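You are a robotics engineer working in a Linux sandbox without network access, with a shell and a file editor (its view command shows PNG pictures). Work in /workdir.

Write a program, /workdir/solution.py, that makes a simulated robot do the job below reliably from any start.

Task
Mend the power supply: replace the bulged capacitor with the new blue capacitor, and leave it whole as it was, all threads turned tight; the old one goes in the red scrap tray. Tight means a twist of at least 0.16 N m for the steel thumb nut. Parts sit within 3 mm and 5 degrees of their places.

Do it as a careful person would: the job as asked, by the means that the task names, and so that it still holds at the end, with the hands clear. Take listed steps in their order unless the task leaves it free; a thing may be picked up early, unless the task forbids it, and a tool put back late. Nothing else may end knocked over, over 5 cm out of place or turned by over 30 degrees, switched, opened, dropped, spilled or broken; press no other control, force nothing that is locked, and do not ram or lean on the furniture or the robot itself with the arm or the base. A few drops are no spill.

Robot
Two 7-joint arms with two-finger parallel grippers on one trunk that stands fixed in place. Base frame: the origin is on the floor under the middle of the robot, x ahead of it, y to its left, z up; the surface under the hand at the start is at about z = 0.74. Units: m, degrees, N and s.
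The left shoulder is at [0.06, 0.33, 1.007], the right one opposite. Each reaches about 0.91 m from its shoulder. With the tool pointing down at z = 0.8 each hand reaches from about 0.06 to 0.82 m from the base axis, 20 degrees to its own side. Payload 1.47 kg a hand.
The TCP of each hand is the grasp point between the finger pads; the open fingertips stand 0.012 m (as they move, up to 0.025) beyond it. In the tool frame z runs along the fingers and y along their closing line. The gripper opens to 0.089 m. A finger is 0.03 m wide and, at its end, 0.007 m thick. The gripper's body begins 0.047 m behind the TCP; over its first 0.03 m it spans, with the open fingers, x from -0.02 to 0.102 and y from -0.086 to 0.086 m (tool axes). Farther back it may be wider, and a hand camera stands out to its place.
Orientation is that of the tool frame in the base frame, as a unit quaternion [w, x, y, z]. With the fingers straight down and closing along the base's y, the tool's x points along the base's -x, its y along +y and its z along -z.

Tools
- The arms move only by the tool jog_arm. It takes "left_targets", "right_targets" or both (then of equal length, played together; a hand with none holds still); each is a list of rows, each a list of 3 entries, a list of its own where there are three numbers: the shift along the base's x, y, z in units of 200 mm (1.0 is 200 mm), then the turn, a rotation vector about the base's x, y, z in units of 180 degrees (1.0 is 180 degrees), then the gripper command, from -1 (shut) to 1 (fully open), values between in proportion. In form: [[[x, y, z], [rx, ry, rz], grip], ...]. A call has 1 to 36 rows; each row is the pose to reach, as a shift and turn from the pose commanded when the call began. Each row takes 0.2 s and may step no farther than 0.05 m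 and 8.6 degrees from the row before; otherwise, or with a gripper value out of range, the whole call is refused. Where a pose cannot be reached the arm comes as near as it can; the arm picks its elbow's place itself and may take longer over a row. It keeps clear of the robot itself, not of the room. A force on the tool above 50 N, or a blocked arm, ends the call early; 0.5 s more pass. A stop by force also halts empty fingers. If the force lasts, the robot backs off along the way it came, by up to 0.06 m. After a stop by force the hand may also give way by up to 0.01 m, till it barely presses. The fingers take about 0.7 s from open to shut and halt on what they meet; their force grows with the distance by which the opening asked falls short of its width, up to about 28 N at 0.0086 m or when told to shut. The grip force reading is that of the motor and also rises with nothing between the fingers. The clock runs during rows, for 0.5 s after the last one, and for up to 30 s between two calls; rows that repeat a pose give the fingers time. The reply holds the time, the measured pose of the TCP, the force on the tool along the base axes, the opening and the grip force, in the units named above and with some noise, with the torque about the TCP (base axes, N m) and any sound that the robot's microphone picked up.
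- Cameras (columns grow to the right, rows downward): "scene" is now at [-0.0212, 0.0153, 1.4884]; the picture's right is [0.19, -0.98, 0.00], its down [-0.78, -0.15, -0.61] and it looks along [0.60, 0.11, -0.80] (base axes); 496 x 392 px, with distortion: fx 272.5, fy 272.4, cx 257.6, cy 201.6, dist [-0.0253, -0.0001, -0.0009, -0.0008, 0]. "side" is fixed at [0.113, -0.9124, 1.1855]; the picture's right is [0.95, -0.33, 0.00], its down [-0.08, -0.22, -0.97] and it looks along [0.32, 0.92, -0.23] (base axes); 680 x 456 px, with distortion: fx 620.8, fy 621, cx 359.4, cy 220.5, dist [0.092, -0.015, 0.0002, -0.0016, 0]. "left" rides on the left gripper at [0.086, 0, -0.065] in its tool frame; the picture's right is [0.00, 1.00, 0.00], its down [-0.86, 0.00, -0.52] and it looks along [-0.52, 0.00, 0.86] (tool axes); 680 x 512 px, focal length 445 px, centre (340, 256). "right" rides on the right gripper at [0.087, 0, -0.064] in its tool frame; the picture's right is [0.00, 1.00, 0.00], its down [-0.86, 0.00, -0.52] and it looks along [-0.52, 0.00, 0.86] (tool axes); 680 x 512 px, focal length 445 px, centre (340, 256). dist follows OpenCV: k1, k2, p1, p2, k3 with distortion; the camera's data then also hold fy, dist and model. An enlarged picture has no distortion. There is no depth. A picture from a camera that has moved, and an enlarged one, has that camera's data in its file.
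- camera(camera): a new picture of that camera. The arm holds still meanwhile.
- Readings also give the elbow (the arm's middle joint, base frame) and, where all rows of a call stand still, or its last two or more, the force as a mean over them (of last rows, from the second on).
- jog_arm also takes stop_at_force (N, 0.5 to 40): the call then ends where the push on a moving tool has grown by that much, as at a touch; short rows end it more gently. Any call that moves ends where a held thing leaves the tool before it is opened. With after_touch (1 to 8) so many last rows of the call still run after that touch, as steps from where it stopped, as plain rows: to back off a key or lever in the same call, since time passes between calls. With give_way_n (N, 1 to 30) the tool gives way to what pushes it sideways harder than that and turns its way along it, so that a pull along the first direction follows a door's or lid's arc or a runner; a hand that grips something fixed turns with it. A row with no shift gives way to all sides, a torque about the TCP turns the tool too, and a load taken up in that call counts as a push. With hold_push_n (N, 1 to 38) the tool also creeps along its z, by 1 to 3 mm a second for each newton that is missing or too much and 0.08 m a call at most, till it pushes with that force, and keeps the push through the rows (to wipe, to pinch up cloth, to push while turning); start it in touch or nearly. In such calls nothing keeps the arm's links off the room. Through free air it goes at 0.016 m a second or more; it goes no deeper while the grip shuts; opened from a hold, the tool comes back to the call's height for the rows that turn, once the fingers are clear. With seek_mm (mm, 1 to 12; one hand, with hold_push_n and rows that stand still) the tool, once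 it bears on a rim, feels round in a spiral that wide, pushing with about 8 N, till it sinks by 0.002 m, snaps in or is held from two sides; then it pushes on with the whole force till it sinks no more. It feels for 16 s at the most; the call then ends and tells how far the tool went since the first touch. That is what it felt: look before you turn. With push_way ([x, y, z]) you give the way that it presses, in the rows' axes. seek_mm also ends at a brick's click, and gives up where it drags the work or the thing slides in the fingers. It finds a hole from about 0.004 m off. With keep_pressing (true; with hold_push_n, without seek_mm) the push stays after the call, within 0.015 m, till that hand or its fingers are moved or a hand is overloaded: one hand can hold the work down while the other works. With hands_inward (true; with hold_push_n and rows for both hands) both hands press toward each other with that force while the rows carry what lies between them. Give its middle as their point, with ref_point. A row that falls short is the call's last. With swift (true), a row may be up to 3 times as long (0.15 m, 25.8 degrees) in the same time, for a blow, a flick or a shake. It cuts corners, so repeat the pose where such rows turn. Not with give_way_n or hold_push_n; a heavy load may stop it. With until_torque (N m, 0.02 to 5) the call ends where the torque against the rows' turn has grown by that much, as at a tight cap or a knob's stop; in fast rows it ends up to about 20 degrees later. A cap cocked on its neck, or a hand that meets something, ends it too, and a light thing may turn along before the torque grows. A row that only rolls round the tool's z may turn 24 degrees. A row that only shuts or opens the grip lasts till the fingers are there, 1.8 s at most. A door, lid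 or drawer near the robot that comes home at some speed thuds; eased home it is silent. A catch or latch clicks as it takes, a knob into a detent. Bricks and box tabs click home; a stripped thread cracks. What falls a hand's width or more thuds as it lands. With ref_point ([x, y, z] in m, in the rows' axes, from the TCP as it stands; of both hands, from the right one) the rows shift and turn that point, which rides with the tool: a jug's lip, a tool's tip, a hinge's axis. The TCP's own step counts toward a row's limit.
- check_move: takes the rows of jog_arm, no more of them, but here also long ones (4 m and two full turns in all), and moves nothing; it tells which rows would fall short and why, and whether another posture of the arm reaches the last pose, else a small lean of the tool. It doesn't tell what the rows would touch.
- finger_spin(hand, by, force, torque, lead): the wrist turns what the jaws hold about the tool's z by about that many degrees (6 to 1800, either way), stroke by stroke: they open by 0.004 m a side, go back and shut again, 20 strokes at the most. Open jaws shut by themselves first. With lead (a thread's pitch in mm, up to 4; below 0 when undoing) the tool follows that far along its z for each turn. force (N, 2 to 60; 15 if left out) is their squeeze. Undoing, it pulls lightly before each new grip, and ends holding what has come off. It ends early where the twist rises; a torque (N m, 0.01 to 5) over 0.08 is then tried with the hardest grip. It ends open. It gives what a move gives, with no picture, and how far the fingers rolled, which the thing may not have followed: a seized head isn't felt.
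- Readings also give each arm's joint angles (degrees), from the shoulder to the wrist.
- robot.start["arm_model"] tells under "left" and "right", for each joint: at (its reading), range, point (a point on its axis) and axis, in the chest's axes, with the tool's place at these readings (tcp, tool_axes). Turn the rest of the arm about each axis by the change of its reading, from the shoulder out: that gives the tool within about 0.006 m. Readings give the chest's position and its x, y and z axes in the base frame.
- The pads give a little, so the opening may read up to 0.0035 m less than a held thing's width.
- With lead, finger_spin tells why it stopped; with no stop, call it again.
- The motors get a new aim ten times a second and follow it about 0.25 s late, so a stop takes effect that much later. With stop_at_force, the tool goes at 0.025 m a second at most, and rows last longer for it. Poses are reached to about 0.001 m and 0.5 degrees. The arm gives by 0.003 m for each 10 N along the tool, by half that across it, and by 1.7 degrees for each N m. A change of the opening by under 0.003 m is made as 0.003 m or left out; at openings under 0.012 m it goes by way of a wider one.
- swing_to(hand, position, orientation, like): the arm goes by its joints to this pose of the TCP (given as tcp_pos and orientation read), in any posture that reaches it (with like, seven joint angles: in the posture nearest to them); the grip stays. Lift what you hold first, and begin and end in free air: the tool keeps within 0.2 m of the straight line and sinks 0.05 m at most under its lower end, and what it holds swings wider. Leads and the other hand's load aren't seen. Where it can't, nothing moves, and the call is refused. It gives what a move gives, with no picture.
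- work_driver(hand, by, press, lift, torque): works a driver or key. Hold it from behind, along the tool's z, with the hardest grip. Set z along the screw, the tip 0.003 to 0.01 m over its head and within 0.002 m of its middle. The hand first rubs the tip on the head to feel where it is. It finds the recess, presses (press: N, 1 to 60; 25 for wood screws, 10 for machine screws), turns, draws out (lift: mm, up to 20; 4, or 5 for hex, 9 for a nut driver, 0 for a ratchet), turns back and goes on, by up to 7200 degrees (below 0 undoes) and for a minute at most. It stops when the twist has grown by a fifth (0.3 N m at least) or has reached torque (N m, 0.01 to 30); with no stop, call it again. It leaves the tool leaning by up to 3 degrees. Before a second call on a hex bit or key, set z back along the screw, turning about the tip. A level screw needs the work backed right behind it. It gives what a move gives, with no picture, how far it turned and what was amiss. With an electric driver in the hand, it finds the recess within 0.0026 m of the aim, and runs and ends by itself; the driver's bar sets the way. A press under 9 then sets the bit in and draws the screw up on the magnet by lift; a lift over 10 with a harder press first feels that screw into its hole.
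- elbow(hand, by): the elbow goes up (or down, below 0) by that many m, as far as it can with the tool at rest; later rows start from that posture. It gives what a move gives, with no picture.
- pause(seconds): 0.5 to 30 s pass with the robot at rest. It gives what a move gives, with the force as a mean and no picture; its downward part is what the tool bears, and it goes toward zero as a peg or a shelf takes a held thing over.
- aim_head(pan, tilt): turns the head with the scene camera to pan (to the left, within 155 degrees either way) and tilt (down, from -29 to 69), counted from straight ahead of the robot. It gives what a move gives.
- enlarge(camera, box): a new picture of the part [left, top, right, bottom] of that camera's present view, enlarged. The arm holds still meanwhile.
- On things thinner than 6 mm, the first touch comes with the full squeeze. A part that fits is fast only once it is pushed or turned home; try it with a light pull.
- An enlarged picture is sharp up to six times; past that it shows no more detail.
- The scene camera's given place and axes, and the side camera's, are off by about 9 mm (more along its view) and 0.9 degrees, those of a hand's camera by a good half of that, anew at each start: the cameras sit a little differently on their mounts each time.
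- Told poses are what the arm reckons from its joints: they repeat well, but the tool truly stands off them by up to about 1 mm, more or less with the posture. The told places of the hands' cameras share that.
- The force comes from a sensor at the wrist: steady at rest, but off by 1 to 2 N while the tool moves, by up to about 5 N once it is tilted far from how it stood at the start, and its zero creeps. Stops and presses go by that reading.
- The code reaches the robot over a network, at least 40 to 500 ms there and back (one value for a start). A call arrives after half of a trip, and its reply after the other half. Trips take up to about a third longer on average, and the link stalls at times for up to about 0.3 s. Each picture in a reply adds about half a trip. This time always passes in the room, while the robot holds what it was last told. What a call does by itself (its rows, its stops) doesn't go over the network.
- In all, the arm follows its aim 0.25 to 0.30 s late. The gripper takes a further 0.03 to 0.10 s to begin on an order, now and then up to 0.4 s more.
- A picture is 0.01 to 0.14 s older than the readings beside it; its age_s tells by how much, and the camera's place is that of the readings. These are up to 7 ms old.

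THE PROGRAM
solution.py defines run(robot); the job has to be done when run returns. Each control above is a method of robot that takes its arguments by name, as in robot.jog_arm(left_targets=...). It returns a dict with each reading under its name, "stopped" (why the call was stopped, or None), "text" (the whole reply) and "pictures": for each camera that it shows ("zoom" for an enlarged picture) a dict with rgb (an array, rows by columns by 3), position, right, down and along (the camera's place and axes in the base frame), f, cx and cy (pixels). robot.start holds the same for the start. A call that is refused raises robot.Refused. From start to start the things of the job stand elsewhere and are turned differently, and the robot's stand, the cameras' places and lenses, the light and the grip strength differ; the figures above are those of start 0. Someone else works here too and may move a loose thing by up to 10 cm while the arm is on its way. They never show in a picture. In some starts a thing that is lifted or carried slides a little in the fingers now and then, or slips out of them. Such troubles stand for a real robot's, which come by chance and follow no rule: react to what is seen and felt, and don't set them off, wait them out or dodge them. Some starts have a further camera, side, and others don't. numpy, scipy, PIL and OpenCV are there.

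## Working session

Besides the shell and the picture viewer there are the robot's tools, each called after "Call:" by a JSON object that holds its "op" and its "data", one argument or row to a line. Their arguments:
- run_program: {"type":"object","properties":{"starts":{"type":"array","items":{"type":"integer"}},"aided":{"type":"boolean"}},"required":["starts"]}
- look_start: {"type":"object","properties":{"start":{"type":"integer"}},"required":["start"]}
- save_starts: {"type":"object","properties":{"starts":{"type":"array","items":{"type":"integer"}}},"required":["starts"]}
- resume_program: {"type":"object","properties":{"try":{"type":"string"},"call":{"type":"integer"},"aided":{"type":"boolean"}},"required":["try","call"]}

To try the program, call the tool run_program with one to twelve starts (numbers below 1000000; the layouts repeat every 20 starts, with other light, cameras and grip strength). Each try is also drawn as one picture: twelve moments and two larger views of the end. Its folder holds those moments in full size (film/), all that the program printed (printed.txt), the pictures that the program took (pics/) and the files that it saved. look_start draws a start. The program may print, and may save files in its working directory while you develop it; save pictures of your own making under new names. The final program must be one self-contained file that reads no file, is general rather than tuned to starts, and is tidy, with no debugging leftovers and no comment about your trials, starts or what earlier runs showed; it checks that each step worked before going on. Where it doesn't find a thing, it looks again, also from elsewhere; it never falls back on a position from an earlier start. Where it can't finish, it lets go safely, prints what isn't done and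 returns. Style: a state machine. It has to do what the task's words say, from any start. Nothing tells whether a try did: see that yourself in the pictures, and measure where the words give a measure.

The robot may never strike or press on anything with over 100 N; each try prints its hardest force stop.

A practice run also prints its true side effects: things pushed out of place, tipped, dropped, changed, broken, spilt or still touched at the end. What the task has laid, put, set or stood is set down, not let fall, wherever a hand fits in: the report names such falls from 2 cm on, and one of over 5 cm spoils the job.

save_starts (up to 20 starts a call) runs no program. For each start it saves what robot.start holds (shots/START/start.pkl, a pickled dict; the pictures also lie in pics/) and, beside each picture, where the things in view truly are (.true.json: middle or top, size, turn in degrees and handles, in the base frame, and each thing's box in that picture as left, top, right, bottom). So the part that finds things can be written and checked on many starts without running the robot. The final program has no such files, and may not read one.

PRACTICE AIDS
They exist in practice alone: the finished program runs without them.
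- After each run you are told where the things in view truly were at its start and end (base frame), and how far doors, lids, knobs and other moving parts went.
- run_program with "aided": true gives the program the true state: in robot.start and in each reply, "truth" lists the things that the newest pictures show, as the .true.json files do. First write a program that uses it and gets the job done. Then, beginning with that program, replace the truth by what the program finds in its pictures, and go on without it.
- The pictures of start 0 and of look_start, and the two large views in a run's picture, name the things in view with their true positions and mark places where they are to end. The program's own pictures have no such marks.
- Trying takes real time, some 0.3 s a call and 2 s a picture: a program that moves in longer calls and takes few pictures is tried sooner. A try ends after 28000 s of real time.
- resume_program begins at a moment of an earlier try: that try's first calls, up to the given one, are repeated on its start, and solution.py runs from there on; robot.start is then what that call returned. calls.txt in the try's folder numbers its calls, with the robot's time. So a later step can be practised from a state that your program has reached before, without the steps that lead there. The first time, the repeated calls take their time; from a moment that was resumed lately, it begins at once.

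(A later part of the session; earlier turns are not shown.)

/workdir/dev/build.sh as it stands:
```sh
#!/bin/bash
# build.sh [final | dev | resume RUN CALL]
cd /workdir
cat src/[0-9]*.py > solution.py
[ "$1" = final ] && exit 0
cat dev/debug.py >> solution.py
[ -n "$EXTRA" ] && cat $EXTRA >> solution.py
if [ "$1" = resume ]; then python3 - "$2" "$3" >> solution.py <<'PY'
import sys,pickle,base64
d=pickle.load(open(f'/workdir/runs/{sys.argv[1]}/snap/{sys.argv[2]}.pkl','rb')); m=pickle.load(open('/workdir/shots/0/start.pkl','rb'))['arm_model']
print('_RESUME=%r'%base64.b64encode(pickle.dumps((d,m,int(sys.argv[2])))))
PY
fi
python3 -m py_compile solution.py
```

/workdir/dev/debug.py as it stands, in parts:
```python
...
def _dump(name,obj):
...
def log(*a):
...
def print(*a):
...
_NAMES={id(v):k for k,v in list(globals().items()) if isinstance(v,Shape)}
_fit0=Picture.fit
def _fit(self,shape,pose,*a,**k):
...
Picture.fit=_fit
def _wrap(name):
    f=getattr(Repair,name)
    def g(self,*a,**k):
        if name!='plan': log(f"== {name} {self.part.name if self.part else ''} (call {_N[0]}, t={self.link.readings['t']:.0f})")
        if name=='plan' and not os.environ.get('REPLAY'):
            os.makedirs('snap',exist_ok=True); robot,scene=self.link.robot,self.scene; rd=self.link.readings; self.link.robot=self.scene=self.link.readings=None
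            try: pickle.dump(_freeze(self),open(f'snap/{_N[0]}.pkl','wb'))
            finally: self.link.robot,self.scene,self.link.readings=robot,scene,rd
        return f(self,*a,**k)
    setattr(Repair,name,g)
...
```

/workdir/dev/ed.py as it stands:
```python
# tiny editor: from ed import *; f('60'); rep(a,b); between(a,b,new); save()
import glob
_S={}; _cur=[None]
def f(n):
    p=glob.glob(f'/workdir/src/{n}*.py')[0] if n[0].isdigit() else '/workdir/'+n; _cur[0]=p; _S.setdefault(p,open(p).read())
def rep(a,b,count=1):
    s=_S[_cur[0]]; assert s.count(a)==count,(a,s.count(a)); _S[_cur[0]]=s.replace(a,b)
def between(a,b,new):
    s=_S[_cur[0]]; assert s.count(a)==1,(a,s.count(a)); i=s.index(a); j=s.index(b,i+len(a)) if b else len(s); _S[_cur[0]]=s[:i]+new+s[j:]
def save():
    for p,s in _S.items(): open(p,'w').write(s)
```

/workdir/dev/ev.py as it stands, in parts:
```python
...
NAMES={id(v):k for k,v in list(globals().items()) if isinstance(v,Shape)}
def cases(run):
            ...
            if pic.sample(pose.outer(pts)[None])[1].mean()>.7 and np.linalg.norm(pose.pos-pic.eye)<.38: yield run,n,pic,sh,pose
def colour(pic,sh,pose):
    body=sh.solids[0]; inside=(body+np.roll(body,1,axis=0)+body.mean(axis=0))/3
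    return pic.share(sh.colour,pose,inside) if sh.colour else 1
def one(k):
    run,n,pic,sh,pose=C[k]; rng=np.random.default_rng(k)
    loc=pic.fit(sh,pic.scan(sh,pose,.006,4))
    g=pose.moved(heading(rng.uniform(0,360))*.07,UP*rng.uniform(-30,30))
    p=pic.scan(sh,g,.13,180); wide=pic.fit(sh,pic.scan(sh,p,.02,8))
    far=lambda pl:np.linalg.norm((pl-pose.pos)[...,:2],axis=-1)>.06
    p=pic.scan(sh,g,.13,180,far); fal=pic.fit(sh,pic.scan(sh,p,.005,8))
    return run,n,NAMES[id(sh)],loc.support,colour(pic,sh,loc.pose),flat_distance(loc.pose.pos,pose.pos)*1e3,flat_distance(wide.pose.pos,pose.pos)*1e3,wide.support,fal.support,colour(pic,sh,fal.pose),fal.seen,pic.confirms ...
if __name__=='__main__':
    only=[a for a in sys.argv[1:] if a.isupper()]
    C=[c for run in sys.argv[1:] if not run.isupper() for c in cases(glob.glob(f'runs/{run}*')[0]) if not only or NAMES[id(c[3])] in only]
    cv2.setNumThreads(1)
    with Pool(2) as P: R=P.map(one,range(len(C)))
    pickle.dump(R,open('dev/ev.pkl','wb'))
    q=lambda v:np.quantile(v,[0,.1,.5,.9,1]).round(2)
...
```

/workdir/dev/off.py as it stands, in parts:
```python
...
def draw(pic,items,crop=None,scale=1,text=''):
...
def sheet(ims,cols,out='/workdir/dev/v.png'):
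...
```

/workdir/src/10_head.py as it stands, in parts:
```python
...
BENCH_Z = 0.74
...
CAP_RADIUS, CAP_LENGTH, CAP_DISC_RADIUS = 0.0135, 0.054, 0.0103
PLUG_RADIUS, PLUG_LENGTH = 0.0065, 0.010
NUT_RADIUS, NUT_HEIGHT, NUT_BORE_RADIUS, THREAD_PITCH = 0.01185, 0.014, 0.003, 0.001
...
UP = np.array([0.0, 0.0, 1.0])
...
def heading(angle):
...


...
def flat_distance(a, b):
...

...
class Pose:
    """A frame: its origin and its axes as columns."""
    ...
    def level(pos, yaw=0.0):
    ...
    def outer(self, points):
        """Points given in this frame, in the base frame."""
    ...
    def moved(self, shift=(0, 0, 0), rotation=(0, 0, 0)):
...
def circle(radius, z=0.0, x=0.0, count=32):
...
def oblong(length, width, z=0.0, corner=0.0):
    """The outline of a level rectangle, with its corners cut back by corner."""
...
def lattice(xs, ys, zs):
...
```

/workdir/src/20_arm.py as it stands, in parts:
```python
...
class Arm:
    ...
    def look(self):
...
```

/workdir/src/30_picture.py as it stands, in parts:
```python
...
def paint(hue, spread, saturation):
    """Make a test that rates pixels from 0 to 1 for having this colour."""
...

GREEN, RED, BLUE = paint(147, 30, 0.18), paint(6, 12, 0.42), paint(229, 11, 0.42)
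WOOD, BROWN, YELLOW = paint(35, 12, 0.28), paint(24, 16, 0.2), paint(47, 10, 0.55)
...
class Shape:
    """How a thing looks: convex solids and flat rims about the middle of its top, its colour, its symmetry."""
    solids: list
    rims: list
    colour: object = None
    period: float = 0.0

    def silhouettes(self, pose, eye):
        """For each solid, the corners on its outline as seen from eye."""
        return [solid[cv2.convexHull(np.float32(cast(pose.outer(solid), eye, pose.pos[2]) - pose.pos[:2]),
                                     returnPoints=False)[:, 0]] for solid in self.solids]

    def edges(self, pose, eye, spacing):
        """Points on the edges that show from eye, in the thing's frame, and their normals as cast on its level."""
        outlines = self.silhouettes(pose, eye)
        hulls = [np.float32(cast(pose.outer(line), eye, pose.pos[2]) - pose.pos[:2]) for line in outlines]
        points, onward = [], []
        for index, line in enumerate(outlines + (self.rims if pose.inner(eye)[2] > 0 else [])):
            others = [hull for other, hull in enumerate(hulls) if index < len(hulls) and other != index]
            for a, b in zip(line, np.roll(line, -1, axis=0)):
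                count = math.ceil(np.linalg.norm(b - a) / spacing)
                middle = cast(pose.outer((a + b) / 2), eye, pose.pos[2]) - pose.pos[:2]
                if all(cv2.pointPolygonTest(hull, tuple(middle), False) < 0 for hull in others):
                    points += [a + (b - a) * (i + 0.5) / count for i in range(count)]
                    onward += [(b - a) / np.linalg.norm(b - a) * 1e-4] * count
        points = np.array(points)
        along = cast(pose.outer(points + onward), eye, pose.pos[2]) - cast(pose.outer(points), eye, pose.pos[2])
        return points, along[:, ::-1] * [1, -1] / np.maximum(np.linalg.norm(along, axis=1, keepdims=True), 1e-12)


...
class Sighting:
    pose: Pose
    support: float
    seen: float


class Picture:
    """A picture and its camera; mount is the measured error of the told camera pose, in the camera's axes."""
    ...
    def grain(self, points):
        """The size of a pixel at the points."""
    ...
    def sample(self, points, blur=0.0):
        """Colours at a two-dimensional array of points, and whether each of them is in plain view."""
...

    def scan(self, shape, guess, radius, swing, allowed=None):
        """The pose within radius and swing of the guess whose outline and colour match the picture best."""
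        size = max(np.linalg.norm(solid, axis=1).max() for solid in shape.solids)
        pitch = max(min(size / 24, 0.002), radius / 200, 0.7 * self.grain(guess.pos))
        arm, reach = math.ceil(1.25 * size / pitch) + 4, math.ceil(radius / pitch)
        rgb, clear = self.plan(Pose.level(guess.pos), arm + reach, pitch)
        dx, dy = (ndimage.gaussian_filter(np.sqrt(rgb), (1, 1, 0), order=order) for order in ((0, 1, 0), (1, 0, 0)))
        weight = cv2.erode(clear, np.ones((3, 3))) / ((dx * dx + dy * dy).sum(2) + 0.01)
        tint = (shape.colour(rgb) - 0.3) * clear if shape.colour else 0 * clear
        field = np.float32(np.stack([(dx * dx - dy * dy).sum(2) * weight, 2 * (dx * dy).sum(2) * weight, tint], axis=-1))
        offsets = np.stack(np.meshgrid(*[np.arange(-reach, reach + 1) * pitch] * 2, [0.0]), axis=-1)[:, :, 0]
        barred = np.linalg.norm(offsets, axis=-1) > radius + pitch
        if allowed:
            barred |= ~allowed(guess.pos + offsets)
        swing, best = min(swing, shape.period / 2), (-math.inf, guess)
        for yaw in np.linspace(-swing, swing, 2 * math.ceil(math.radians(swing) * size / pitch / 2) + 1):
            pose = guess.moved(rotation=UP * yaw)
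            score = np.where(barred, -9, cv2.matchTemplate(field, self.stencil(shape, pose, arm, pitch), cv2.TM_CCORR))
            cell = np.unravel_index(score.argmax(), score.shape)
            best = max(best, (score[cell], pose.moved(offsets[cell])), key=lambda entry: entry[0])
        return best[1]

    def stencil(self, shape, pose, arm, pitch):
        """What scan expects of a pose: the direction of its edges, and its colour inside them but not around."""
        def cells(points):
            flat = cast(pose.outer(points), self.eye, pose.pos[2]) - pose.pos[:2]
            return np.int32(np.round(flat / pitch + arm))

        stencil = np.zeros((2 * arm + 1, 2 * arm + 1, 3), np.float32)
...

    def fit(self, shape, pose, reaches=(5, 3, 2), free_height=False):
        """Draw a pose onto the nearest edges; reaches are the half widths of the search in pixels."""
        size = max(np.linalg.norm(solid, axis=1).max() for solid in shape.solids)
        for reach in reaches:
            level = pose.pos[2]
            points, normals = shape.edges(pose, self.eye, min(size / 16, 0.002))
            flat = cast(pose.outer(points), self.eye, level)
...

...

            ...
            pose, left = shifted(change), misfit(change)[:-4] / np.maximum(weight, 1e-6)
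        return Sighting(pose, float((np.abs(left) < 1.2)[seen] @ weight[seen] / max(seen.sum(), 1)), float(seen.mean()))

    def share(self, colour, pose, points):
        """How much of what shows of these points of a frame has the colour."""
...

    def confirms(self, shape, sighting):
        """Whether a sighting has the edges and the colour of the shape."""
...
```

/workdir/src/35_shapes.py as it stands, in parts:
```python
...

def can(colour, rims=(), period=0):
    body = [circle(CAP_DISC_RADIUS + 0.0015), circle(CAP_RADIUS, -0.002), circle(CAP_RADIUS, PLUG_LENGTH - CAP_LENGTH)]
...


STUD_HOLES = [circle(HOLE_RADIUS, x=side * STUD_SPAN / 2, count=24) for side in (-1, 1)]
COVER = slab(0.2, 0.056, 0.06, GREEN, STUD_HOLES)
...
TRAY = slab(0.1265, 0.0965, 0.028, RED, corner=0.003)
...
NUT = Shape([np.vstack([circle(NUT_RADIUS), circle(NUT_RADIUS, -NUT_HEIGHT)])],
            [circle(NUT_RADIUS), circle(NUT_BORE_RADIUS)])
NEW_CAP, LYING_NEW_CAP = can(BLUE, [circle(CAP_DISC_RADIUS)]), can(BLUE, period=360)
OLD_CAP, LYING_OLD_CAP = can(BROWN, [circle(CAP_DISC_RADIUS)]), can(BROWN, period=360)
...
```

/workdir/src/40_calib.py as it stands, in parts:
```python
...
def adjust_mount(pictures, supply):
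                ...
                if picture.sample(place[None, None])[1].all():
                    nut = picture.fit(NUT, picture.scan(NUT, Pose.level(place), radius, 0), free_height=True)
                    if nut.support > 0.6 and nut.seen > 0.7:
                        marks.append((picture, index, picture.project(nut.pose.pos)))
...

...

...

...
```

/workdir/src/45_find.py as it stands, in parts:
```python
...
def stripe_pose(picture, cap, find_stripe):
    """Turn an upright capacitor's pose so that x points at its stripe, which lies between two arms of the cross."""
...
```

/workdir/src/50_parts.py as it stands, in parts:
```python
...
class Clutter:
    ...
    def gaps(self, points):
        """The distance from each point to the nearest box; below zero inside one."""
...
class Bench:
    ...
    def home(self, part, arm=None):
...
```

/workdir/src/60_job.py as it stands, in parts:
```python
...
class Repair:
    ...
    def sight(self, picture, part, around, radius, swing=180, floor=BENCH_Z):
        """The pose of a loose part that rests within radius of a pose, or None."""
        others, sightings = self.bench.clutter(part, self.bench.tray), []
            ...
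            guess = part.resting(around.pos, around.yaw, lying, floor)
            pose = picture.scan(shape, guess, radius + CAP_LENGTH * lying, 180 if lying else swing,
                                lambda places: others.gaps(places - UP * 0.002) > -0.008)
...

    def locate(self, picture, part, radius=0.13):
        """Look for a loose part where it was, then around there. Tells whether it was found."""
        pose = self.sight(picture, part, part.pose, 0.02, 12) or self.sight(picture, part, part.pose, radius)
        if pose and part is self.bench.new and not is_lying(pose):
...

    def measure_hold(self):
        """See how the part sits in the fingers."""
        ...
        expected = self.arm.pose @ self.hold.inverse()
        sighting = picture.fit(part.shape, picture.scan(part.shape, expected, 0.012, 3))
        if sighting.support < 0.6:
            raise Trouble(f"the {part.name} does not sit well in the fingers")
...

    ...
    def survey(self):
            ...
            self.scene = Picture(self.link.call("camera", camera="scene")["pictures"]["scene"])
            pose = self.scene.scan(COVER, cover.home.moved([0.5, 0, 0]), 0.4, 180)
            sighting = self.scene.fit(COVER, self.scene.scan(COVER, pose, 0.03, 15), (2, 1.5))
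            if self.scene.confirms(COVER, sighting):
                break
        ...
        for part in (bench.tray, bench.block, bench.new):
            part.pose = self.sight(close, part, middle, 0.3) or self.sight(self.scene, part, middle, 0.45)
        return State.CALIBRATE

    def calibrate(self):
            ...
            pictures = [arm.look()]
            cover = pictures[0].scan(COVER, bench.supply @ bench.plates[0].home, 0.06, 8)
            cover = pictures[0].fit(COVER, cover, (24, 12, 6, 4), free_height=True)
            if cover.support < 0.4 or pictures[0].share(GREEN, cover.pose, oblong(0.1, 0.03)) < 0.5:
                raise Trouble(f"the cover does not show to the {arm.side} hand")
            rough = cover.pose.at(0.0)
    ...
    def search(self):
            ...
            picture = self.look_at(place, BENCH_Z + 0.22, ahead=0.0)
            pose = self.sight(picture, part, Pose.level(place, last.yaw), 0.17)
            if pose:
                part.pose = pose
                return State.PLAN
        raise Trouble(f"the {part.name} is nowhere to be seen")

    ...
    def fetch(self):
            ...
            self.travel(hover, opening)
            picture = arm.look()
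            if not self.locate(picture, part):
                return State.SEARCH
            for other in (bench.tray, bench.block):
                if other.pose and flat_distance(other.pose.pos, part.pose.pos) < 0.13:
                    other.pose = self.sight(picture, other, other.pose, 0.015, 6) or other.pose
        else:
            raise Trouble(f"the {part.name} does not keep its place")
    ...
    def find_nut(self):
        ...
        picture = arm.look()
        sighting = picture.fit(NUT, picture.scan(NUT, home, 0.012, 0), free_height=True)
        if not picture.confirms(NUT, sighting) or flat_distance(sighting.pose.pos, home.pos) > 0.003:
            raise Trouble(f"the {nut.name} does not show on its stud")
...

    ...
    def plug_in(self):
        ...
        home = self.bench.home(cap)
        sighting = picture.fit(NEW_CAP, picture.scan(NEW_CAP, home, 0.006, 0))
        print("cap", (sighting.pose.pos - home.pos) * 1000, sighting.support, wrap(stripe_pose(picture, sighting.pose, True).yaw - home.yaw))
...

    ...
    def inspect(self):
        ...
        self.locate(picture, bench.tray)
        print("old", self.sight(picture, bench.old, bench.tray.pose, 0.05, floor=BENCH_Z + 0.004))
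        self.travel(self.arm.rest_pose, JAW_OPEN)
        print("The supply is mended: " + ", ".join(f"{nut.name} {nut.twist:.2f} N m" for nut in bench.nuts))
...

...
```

```bash
cd /workdir && cat > dev/t9.py <<'E'
exec(open('/workdir/dev/ev.py').read().split("if __name__")[0])
C=[c for run in ('runs/016_start1','runs/017_start1') for c in cases(run)]
for nm in('COVER','NEW_CAP','OLD_CAP','LYING_NEW_CAP','TRAY','STRIP','BLOCK'):
    H=[]
    for run,n,pic,sh,pose in C:
        if NAMES[id(sh)]!=nm: continue
        body=sh.solids[0]; inside=(body+np.roll(body,1,axis=0)+body.mean(axis=0))/3
        rgb,cl=pic.sample(pose.outer(inside)[None]); H.append(cv2.cvtColor(rgb/255,cv2.COLOR_RGB2HSV)[cl>0])
    H=np.vstack(H); print(nm,*[np.quantile(H[:,i],[.05,.25,.5,.75,.95]).round(2) for i in range(3)])
O=[c for c in C if c[3] is OLD_CAP and c[4].pos[2]<.795]
for dz in(0,-.002,-.003,-.004,-.005):
    body=[circle(CAP_DISC_RADIUS+.0015,dz),circle(CAP_RADIUS,dz-.002),circle(CAP_RADIUS,PLUG_LENGTH-CAP_LENGTH)]
    sh=Shape([np.vstack(body),OLD_CAP.solids[1]],[circle(CAP_DISC_RADIUS,dz)],BROWN)
    S=[pic.fit(sh,pose) for run,n,pic,_,pose in O]; E_=np.array([s.pose.pos-o[4].pos for s,o in zip(S,O)])*1e3
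    print(dz,E_.mean(0),E_.std(0),np.mean([s.support for s in S]))
O=[c for c in C if c[3] is NEW_CAP]
for dz in(0.001,0,-.001,-.002):
  for bz in (-.044,-.043,-.042):
    body=[circle(CAP_DISC_RADIUS+.0015,dz),circle(CAP_RADIUS,dz-.002),circle(CAP_RADIUS,bz)]
    sh=Shape([np.vstack(body),OLD_CAP.solids[1]],[circle(CAP_DISC_RADIUS,dz)],BROWN)
    S=[pic.fit(sh,pose) for run,n,pic,_,pose in O]; E_=np.array([s.pose.pos-o[4].pos for s,o in zip(S,O)])*1e3
    print('new',dz,bz,E_.mean(0),E_.std(0),np.mean([s.support for s in S]))
E
python3 dev/t9.py
```

```text
COVER [ 41.86 114.74 126.85 136.27 142.11] [0.15 0.17 0.22 0.28 0.75] [0.17 0.35 0.4  0.43 0.47]
NEW_CAP [ 22.05  39.13 218.61 228.57 272.16] [0.   0.05 0.11 0.48 0.7 ] [0.2  0.3  0.56 0.88 1.  ]
OLD_CAP [11.98 24.25 27.14 32.23 62.94] [0.03 0.11 0.25 0.39 0.83] [0.16 0.28 0.48 0.59 0.74]
LYING_NEW_CAP [ 26.4   30.84 224.91 227.59 249.3 ] [0.1  0.18 0.46 0.63 0.69] [0.29 0.35 0.41 0.47 0.53]
TRAY [2.6  3.42 3.84 4.42 6.23] [0.51 0.59 0.66 0.7  0.77] [0.26 0.36 0.47 0.54 0.63]
STRIP [10.01 10.44 10.75 11.05 11.41] [0.63 0.64 0.65 0.66 0.68] [0.36 0.44 0.48 0.52 0.56]
BLOCK [31.66 32.31 32.74 33.3  36.08] [0.35 0.41 0.43 0.44 0.48] [0.69 0.76 0.82 0.88 0.94]
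0 [1.7039 0.7601 0.    ] [2.1066 1.8195 0.    ] 0.6585702948090508
-0.002 [0.8218 0.8563 0.    ] [0.9012 1.1064 0.    ] 0.6957446448558473
-0.003 [0.1796 0.9067 0.    ] [0.6541 1.0033 0.    ] 0.7235599181279345
-0.004 [-0.5604  0.9849  0.    ] [0.6688 1.0426 0.    ] 0.7416943138675824
-0.005 [-1.2442  1.0542  0.    ] [0.8197 1.2236 0.    ] 0.7420724899541772
new 0.001 -0.044 [1.1069 1.143  0.    ] [0.867  1.1664 0.    ] 0.7472763076995889
new 0.001 -0.043 [1.1015 1.1423 0.    ] [0.8629 1.1585 0.    ] 0.769592100296401
new 0.001 -0.042 [1.0979 1.1415 0.    ] [0.8576 1.1651 0.    ] 0.7913813803320312
new 0 -0.044 [0.4337 0.8865 0.    ] [0.8189 1.0859 0.    ] 0.7645947650617048
new 0 -0.043 [0.4365 0.8875 0.    ] [0.8028 1.0921 0.    ] 0.7708169548159287
new 0 -0.042 [0.4607 0.8914 0.    ] [0.788  1.0905 0.    ] 0.7619546928002349
new -0.001 -0.044 [-0.2767  0.585   0.    ] [0.8574 1.1815 0.    ] 0.7573891410507801
new -0.001 -0.043 [-0.2287  0.6096  0.    ] [0.8496 1.1414 0.    ] 0.7498470647361346
new -0.001 -0.042 [-0.2484  0.6164  0.    ] [0.8988 1.1302 0.    ] 0.7519488393331156
new -0.002 -0.044 [-0.8818  0.3469  0.    ] [1.0302 1.3172 0.    ] 0.7488230966307509
new -0.002 -0.043 [-0.8966  0.3715  0.    ] [1.0932 1.3223 0.    ] 0.7454804569735697
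new -0.002 -0.042 [-0.9252  0.3777  0.    ] [1.0999 1.3348 0.    ] 0.7421993621565217
```

```bash
cd /workdir && PYTHONPATH=dev python3 - <<'E'
from ed import *
f('30')
rep("paint(147, 30, 0.18)","paint(138, 38, 0.1)")
rep('''    def scan(self, shape, guess, radius, swing, allowed=None):
        """The pose within radius and swing of the guess whose outline and colour match the picture best."""''','''    def scan(self, shape, guess, radius, swing, allowed=None, count=1):
        """The poses within radius and swing of the guess whose outline and colour match the picture best."""''')
between("        swing, best = min(swing","    def stencil",'''        swing = min(swing, shape.period / 2)
        poses = [guess.moved(rotation=UP * yaw)
                 for yaw in np.linspace(-swing, swing, 2 * math.ceil(math.radians(swing) * size / pitch / 2) + 1)]
        scores = np.array([cv2.matchTemplate(field, self.stencil(shape, pose, arm, pitch), cv2.TM_CCORR) for pose in poses])
        best = np.where(barred, -9, scores.max(axis=0))
        peaks = np.argwhere(best == ndimage.maximum_filter(best, 7))
        peaks = peaks[np.argsort(-best[tuple(peaks.T)])[:count]]
        return [poses[scores[:, row, column].argmax()].moved(offsets[row, column]) for row, column in peaks]

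    def find(self, shape, guess, radius, swing, allowed=None, **options):
        """The sighting near the guess that the picture bears out best."""
        poses = self.scan(shape, guess, radius, swing, allowed, count=2 if radius < 0.03 else 4)
        poses = [self.scan(shape, pose, 0.01, 6)[0] if radius > 0.1 else pose for pose in poses]
        return max((self.fit(shape, pose, **options) for pose in poses), key=lambda sighting: sighting.merit)

''')
between("        return Sighting(pose, float(","    def share",'''        lengthwise = (across @ pose.axes[:, 0]) ** 2
        shares = np.array([lengthwise, 1 - lengthwise])
        support = shares @ (weight * (np.abs(left) < 1.2)) / np.maximum(shares @ seen, 1)
        body = shape.solids[0]
        tint = self.share(shape.colour, pose, (body + np.roll(body, 1, axis=0) + body.mean(axis=0)) / 3) if shape.colour else 1.0
        return Sighting(pose, math.sqrt(support.prod()), (shares @ seen / shares.sum(axis=1)).min(), tint)

''')
between("    def confirms",None,"")
rep('''    pose: Pose
    support: float
    seen: float
''','''    """A fitted pose, the share of its edges that the picture bears out, the share in view, the share with its colour."""
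    pose: Pose
    support: float
    seen: float
    tint: float

    @property
    def merit(self):
        return self.support * min(self.seen / 0.4, 1) * min(self.tint / 0.25, 1)

    @property
    def sure(self):
        return self.merit > 0.55
''')
f('35')
between("def can(","STUD_HOLES",'''def can(top, colour=None):
    """A capacitor whose sleeve ends at top: lying, it is known by its colour; standing, by its bare metal disc."""
    body = [circle(CAP_DISC_RADIUS + 0.0015, top), circle(CAP_RADIUS, top - 0.002), circle(CAP_RADIUS, PLUG_LENGTH - CAP_LENGTH + 0.001)]
    plug = [circle(PLUG_RADIUS, PLUG_LENGTH - CAP_LENGTH), circle(PLUG_RADIUS, -CAP_LENGTH)]
    return Shape([np.vstack(body), np.vstack(plug)], [] if colour else [circle(CAP_DISC_RADIUS, top)], colour, 360 if colour else 0)


''')
between("NEW_CAP, LYING_NEW_CAP =","LYING = ",'''NEW_CAP, LYING_NEW_CAP = can(0.0), can(0.0, BLUE)
OLD_CAP, LYING_OLD_CAP = can(-0.0035), can(-0.0035, BROWN)
''')
f('dev/ev.py')
between("def colour(","if __name__",'''def one(k):
    run,n,pic,sh,pose=C[k]; rng=np.random.default_rng(k)
    loc=pic.find(sh,pose,.02,12)
    g=pose.moved(heading(rng.uniform(0,360))*.07,UP*rng.uniform(-30,30))
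    OT=[p.pos for _,n2,_,s2,p in C if n2==n and _ is not None and p is not pose and s2 is not TRAY and s2 is not sh and len(s2.solids)==len(sh.solids)==2]
    free=lambda pl:np.min([np.linalg.norm((pl-o)[...,:2],axis=-1) for o in OT+[pose.pos+9]],axis=0)>.03
    wide=pic.find(sh,g,.13,180,free)
    far=lambda pl:(np.linalg.norm((pl-pose.pos)[...,:2],axis=-1)>.04)&free(pl)
    fal=pic.find(sh,g,.13,180,far)
    return run,n,NAMES[id(sh)],loc.merit,loc.tint,flat_distance(loc.pose.pos,pose.pos)*1e3,flat_distance(wide.pose.pos,pose.pos)*1e3,wide.merit,fal.merit,fal.tint,fal.seen,loc.sure,fal.sure,fal.pose.pos
''')
save()
E
sed -i 's/[ \t]*$//' src/30_picture.py; time python3 dev/ev.py 016 017
```

```text
BAR n=32 sup [0.61 0.65 0.74 0.83 0.85] col [1. 1. 1. 1. 1.] err [ 0.74  0.89  1.51  1.89 12.35] ok 1.00 | wide right 1.00 | false sup [0.25 0.3  0.43 0.5  0.65] ok 0.03
BLOCK n=35 sup [0.81 0.82 0.91 0.95 0.97] col [0.92 0.96 1.   1.   1.  ] err [0.39 1.12 1.85 2.61 2.83] ok 1.00 | wide right 1.00 | false sup [0.28 0.35 0.47 0.58 0.64] ok 0.26
COVER n=30 sup [0.88 0.89 0.95 0.98 1.  ] col [0.63 0.69 0.83 0.88 0.88] err [0.47 0.77 1.13 1.74 1.86] ok 1.00 | wide right 1.00 | false sup [0.3  0.33 0.37 0.45 0.49] ok 0.00
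LYING_NEW_CAP n=4 sup [0.6  0.62 0.72 0.91 0.98] col [0.46 0.46 0.55 0.75 0.81] err [ 0.82  1.08  2.19 11.33 15.02] ok 1.00 | wide right 0.75 | false sup [0.57 0.58 0.68 0.76 0.77] ok 1.00
NEW_CAP n=37 sup [0.6  0.63 0.79 0.85 0.88] col [1. 1. 1. 1. 1.] err [0.53 0.89 1.5  2.45 2.71] ok 1.00 | wide right 0.76 | false sup [0.2  0.25 0.31 0.42 0.46] ok 0.00
NUT n=45 sup [0.55 0.76 0.83 0.91 0.94] col [1. 1. 1. 1. 1.] err [0.58 0.89 1.6  2.23 3.17] ok 0.98 | wide right 1.00 | false sup [0.27 0.36 0.47 0.61 0.71] ok 0.20
OLD_CAP n=48 sup [0.49 0.56 0.72 0.86 0.9 ] col [1. 1. 1. 1. 1.] err [0.16 0.87 1.46 2.41 7.09] ok 0.90 | wide right 0.77 | false sup [0.19 0.25 0.35 0.48 0.62] ok 0.08
STRIP n=11 sup [0.76 0.78 0.87 0.93 0.93] col [1. 1. 1. 1. 1.] err [1.32 1.4  1.93 2.54 2.59] ok 1.00 | wide right 1.00 | false sup [0.52 0.53 0.59 0.61 0.61] ok 0.73
TRAY n=32 sup [0.52 0.59 0.75 0.87 0.94] col [0.86 0.87 1.   1.   1.  ] err [0.23 0.55 2.04 3.29 3.78] ok 0.91 | wide right 1.00 | false sup [0.27 0.33 0.39 0.5  0.69] ok 0.09
real	2m55.071s
user	5m30.377s
sys	0m1.043s
```

```bash
cd /workdir && PYTHONPATH=dev python3 - <<'E'
from ed import *
f('30')
rep("pitch = max(min(size / 24, 0.002), radius / 200, 0.7 * self.grain(guess.pos))","pitch = max(min(size / 24, 0.002) if shape.period else 0.0008, radius / 200, 0.7 * self.grain(guess.pos))")
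save()
E
time python3 dev/ev.py 016 017 NEW_CAP OLD_CAP NUT
cat > dev/evshow.py <<'E'
exec(open('/workdir/dev/ev.py').read().split("if __name__")[0])
R=pickle.load(open('dev/ev.pkl','rb')); nm,kind=sys.argv[1:3]
sel={'wide':lambda r:r[6]>6,'false':lambda r:r[12],'miss':lambda r:not r[11],'err':lambda r:r[5]>4}[kind]
ims=[];cache={}
for r in [r for r in R if r[2]==nm and sel(r)][:12]:
    if r[0] not in cache: cache[r[0]]=list(cases(r[0]))
    _,n,pic,sh,pose=[c for c in cache[r[0]] if c[1]==r[1] and c[3] is globals()[nm]][0]
    if kind=='false': p=Pose(r[13],pose.axes); ims.append(draw(pic,[(sh,p)],(p.pos,90),2,f'{n} {r[8]:.2f}'))
    else: s=pic.find(sh,pose,.02,12); ims.append(draw(pic,[(sh,s.pose)],(pose.pos,90),2,f'{n} loc {r[3]:.2f} wide {r[7]:.2f} e{r[6]:.0f}'))
sheet(ims,4)
E
python3 dev/evshow.py NUT false
```

```text
NEW_CAP n=37 sup [0.6  0.63 0.77 0.85 0.89] col [1. 1. 1. 1. 1.] err [0.53 0.9  1.51 2.46 2.71] ok 1.00 | wide right 0.81 | false sup [0.19 0.26 0.34 0.42 0.49] ok 0.00
NUT n=45 sup [0.55 0.76 0.83 0.91 0.94] col [1. 1. 1. 1. 1.] err [0.57 0.88 1.6  2.22 3.18] ok 0.98 | wide right 1.00 | false sup [0.18 0.36 0.43 0.52 0.62] ok 0.09
OLD_CAP n=48 sup [0.5  0.58 0.72 0.85 0.9 ] col [1. 1. 1. 1. 1.] err [0.16 0.9  1.62 2.68 4.13] ok 0.96 | wide right 0.83 | false sup [0.2  0.26 0.38 0.44 0.6 ] ok 0.02
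real	0m43.301s
user	1m16.392s
sys	0m1.101s
```

View /workdir/dev/v.png

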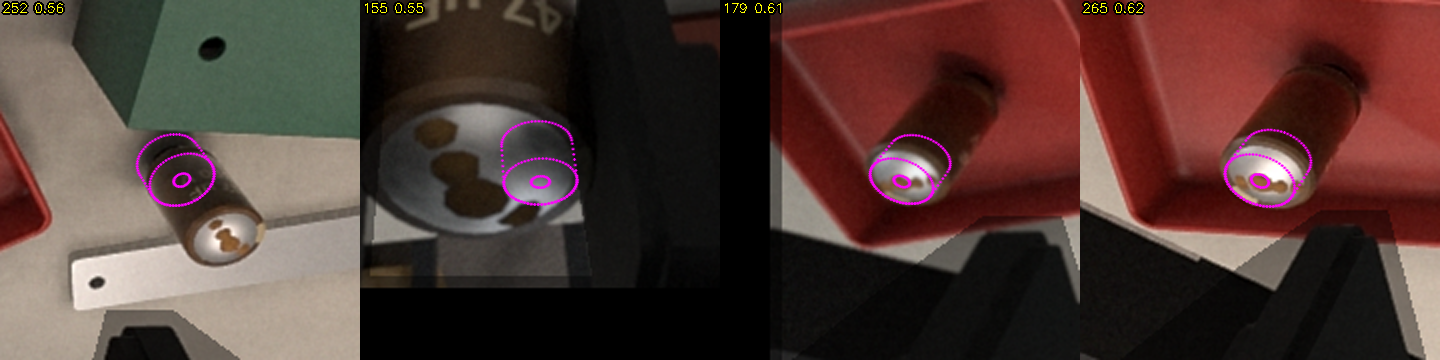

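```bash
cd /workdir && python3 dev/evshow.py NEW_CAP wide
```

```text
(no output)
```

View /workdir/dev/v.png

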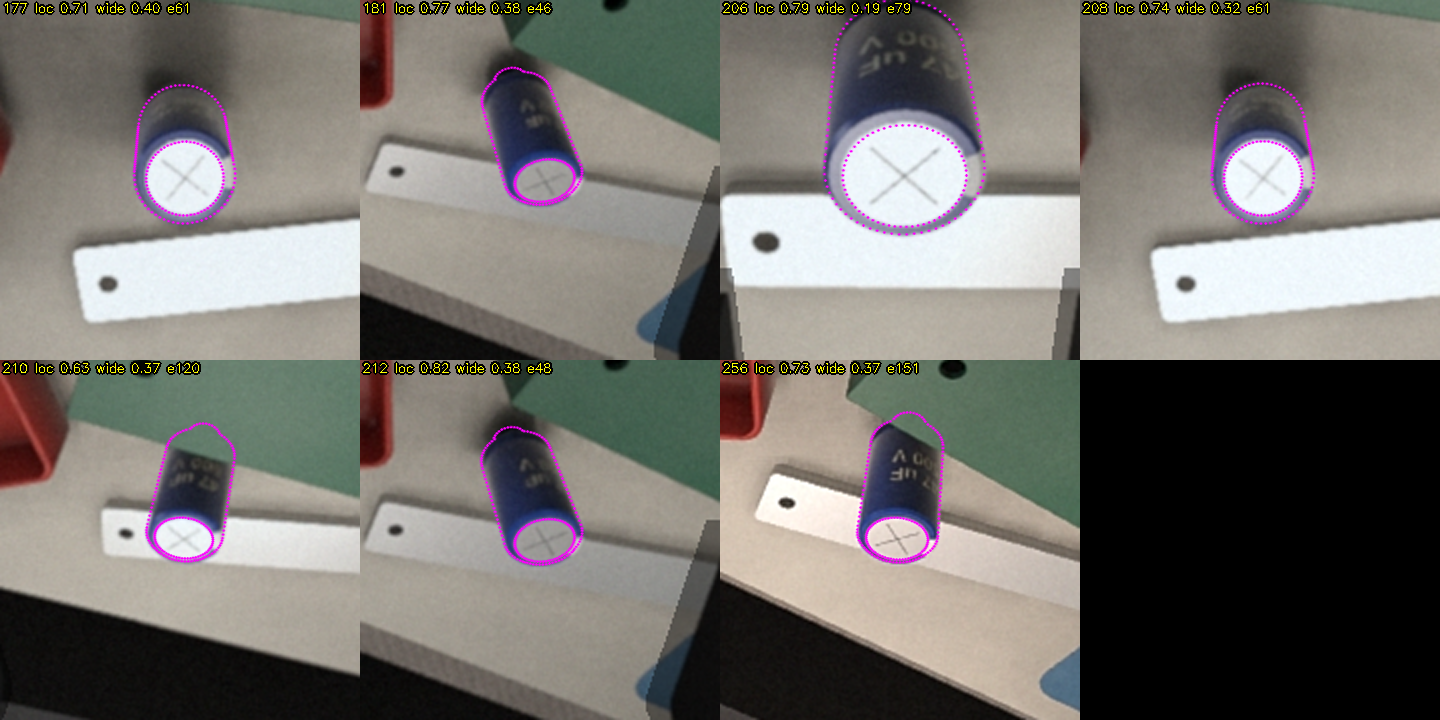

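```bash
cd /workdir && PYTHONPATH=dev python3 - <<'E'
from ed import *
f('30')
rep('''whose outline and colour match the picture best."""
        size = max(np.linalg.norm(solid, axis=1).max() for solid in shape.solids)
''','''whose outline and colour match best, each after its score."""
        size = shape.size
''')
rep('''        size = max(np.linalg.norm(solid, axis=1).max() for solid in shape.solids)
        for reach in reaches:''','''        for reach in reaches:''')
rep("min(size / 16, 0.002))","min(shape.size / 16, 0.002))")
rep('''    period: float = 0.0

''','''    period: float = 0.0
    least_merit: float = 0.55

    @property
    def size(self):
        return max(np.linalg.norm(solid, axis=1).max() for solid in self.solids)

''')
rep("return [poses[scores[:, row, column].argmax()].moved(offsets[row, column]) for row, column in peaks]",
    "return [(best[row, column], poses[scores[:, row, column].argmax()].moved(offsets[row, column])) for row, column in peaks]")
between("    def find(","    def stencil",'''    def find(self, shape, guess, radius, swing=0, allowed=None, **options):
        """The sighting near the guess that the picture bears out best."""
        def within(places):
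            near = np.linalg.norm(places - guess.pos, axis=-1) < radius + 0.002
            return near & allowed(places) if allowed else near

        tile = 2 * radius if shape.period else min(2 * radius, np.linalg.norm(guess.pos - self.eye) / 4)
        steps = np.arange(-round(radius / tile - 0.01), round(radius / tile - 0.01) + 1) * tile
        peaks = [peak for shift in lattice(steps, steps, (0,)) if np.linalg.norm(shift) < radius + 0.7 * tile
                 for peak in self.scan(shape, guess.moved(shift), tile / 2, swing, within, count=4)]
        poses = [pose for _, pose in sorted(peaks, key=lambda peak: -peak[0])[:2 if radius < 0.03 else 4]]
        if shape.period and radius > 0.03:
            poses = [self.scan(shape, pose, 0.015, 8)[0][1] for pose in poses]
        return max((self.fit(shape, pose, **options) for pose in poses), key=lambda sighting: sighting.merit)

''')
rep('''        barred = np.linalg.norm(offsets, axis=-1) > radius + pitch
        if allowed:
            barred |= ~allowed(guess.pos + offsets)
''','')
rep("best = np.where(barred, -9, scores.max(axis=0))","best = np.where(allowed(guess.pos + offsets) if allowed else True, scores.max(axis=0), -9)")
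rep("return Sighting(pose, math.sqrt","return Sighting(shape, pose, math.sqrt")
rep('''with its colour."""
    pose: Pose''','''with its colour."""
    shape: Shape
    pose: Pose''')
rep("self.merit > 0.55","self.merit > self.shape.least_merit")
f('35')
rep("[circle(NUT_RADIUS), circle(NUT_BORE_RADIUS)])","[circle(NUT_RADIUS), circle(NUT_BORE_RADIUS)], least_merit=0.62)")
f('40')
rep("nut = picture.fit(NUT, picture.scan(NUT, Pose.level(place), radius, 0), free_height=True)","nut = picture.find(NUT, Pose.level(place), radius, free_height=True)")
rep("if nut.support > 0.6 and nut.seen > 0.7:","if nut.sure and nut.seen > 0.7:")
f('60')
between("            pose = picture.scan(shape, guess, radius + CAP","    def locate",'''            sightings.append(picture.find(shape, guess, radius + CAP_LENGTH * lying, 180 if lying else swing,
                                          lambda places: others.gaps(places - UP * 0.002) > -0.008))
        return max(sightings, key=lambda sighting: sighting.merit)

''')
rep('''        """The pose of a loose part that rests within radius of a pose, or None."""''','''        """The best sighting of a loose part that rests within radius of a pose."""''')
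between("        pose = self.sight(picture, part, part.pose, 0.02, 12) or","    def measure_hold",'''        sighting = self.sight(picture, part, part.pose, 0.02, 12)
        if sighting.merit < 0.72:
            sighting = max(sighting, self.sight(picture, part, part.pose, radius), key=lambda seen: seen.merit)
        if sighting.sure:
            part.pose = stripe_pose(picture, sighting.pose, True) if sighting.shape is NEW_CAP else sighting.pose
        return sighting.sure

''')
rep("sighting = picture.fit(part.shape, picture.scan(part.shape, expected, 0.012, 3))\n        if sighting.support < 0.6:","sighting = picture.find(part.shape, expected, 0.012, 3)\n        if sighting.support < 0.4:")
rep('''            pose = self.scene.scan(COVER, cover.home.moved([0.5, 0, 0]), 0.4, 180)
            sighting = self.scene.fit(COVER, self.scene.scan(COVER, pose, 0.03, 15), (2, 1.5))
            if self.scene.confirms(COVER, sighting):''','''            sighting = self.scene.find(COVER, cover.home.moved([0.5, 0, 0]), 0.4, 180, reaches=(4, 2, 1.5))
            if sighting.sure:''')
rep('''            part.pose = self.sight(close, part, middle, 0.3) or self.sight(self.scene, part, middle, 0.45)
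''','''            sighting = self.sight(close, part, middle, 0.3)
            part.pose = sighting.pose if sighting.sure else None
''')
rep('''            cover = pictures[0].scan(COVER, bench.supply @ bench.plates[0].home, 0.06, 8)
            cover = pictures[0].fit(COVER, cover, (24, 12, 6, 4), free_height=True)
            if cover.support < 0.4 or pictures[0].share(GREEN, cover.pose, oblong(0.1, 0.03)) < 0.5:
''','''            cover = pictures[0].find(COVER, bench.supply @ bench.plates[0].home, 0.06, 8, reaches=(24, 12, 6, 4), free_height=True)
            if not cover.sure:
''')
rep('''            pose = self.sight(picture, part, Pose.level(place, last.yaw), 0.17)
            if pose:
                part.pose = pose
''','''            sighting = self.sight(picture, part, Pose.level(place, last.yaw), 0.17)
            if sighting.sure:
                part.pose = sighting.pose
''')
rep('''                    other.pose = self.sight(picture, other, other.pose, 0.015, 6) or other.pose
''','''                    sighting = self.sight(picture, other, other.pose, 0.015, 6)
                    other.pose = sighting.pose if sighting.merit > 0.7 else other.pose
''')
rep('''picture.fit(NUT, picture.scan(NUT, home, 0.012, 0), free_height=True)
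        if not picture.confirms(NUT, sighting) or''','''picture.find(NUT, home, 0.012, free_height=True)
        if not sighting.sure or''')
rep('''        picture = arm.look()
        sighting = picture.fit(plate.shape, picture.scan(plate.shape, home, 0.008, 3))
        if not picture.confirms(plate.shape, sighting):''','''        sighting = arm.look().find(plate.shape, home, 0.008, 3)
        if not sighting.sure:''')
rep("sighting = picture.fit(NEW_CAP, picture.scan(NEW_CAP, home, 0.006, 0))","sighting = picture.find(NEW_CAP, home, 0.006)")
rep('''        picture = arm.look()
        sighting = picture.fit(plate.shape, picture.scan(plate.shape, home, 0.008, 3), free_height=True)
        if not picture.confirms(plate.shape, sighting) or''','''        sighting = arm.look().find(plate.shape, home, 0.008, 3, free_height=True)
        if not sighting.sure or''')
rep("floor=BENCH_Z + 0.004))\n        self.travel","floor=BENCH_Z + 0.004).merit)\n        self.travel")
f('dev/debug.py')
between("_fit0=Picture.fit","def _wrap",'''_find0=Picture.find
def _find(self,shape,pose,radius,*a,**k):
    t=_time.process_time(); s=_find0(self,shape,pose,radius,*a,**k)
    _dump('fits.pkl',(self.data.get('n'),_NAMES[id(shape)],self.eye,self.axes,s.pose.pos,s.pose.axes,s.merit,s.seen))
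    log(f"     fit {_NAMES[id(shape)]} pic{self.data.get('n')} r={radius:.2f} {s.pose.pos} d={((s.pose.pos-pose.pos)*1000).round(1)} yaw={s.pose.yaw:.2f} sup={s.support:.2f} seen={s.seen:.2f} tint={s.tint:.2f} {'OK' if s.sure else 'no'} {_time.process_time()-t:.1f}s")
    return s
Picture.find=_find
''')
save()
E
grep -n "confirms\|\.scan(" src/60_job.py src/4*.py; time python3 dev/ev.py 016 017 NEW_CAP OLD_CAP NUT; dev/build.sh resume 017_start1 160
```

```text
NEW_CAP n=37 sup [0.6  0.63 0.77 0.85 0.89] col [1. 1. 1. 1. 1.] err [0.53 0.9  1.51 2.46 2.71] ok 1.00 | wide right 0.81 | false sup [0.2  0.25 0.32 0.41 0.5 ] ok 0.00
NUT n=45 sup [0.55 0.76 0.83 0.91 0.94] col [1. 1. 1. 1. 1.] err [0.57 0.88 1.6  2.22 3.18] ok 0.98 | wide right 1.00 | false sup [0.24 0.35 0.44 0.56 0.62] ok 0.00
OLD_CAP n=48 sup [0.5  0.58 0.72 0.85 0.9 ] col [1. 1. 1. 1. 1.] err [0.16 0.9  1.62 2.68 4.13] ok 0.96 | wide right 0.83 | false sup [0.22 0.28 0.37 0.44 0.6 ] ok 0.04
real	1m28.750s
user	2m46.372s
sys	0m0.995s
```

Call:
{"op": "resume_program", "data": {
  "try": "017_start1",
  "call": 160,
  "aided": true
}}

```text
start 1: the program ran to its end; ended at 571 s after 91 calls; force stops 0; side effects: none; picture: runs/018_start1/film.png
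truly, at the start (base frame, m): green capacitor cover middle [0.545, 0.065, 0.821], turned -90.0 degrees; blue capacitor middle [0.623, -0.18, 0.753], turned -31.0 degrees; steel thumb nut middle [0.545, 0.147, 0.858], turned -90.0 degrees; steel thumb nut middle [0.545, -0.017, 0.858], turned -90.0 degrees; red scrap tray top [0.358, 0.073, 0.744], turned -57.0 degrees; red scrap tray middle [0.358, 0.073, 0.754], turned -57.0 degrees; power supply chassis middle [0.59, 0.065, 0.8], turned -90.0 degrees; small plywood block middle [0.55, -0.14, 0.749], turned -90.0 degrees
truly, at the end (base frame, m): aluminium clamp bar middle [0.545, 0.065, 0.841], turned -90.0 degrees; red insulating strip middle [0.379, 0.219, 0.742], turned 0.0 degrees; green capacitor cover middle [0.441, -0.106, 0.77], turned -90.0 degrees; blue capacitor middle [0.545, 0.112, 0.811], turned -90.0 degrees; blue capacitor middle [0.545, 0.065, 0.81], turned -86.0 degrees; blue capacitor middle [0.544, 0.02, 0.811], turned -90.0 degrees; steel thumb nut middle [0.429, 0.131, 0.747], turned -81.0 degrees; steel thumb nut middle [0.617, -0.206, 0.747], turned -118.0 degrees; bulged capacitor middle [0.359, 0.073, 0.771], turned -100.0 degrees; red scrap tray top [0.358, 0.073, 0.744], turned -57.0 degrees
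180 cap [-0.3518 -0.2933  0.    ] 0.8581729026684634 4.0
188 put_on: the clamp bar does not sit well in the fingers
202 put_on: the clamp bar does not sit well in the fingers
216 put_on: the clamp bar does not sit well in the fingers
230 put_on: the clamp bar does not sit well in the fingers
244 put_on: the clamp bar does not sit well in the fingers
251 Not done: the cover is not in its place; the insulating strip is not in its place; the clamp bar is not in its place; the left thumb nut is not in its place; the right thumb nut is not in its place; the left thumb nut is not known to be tight; the right thumb nut is not known to be tight
```

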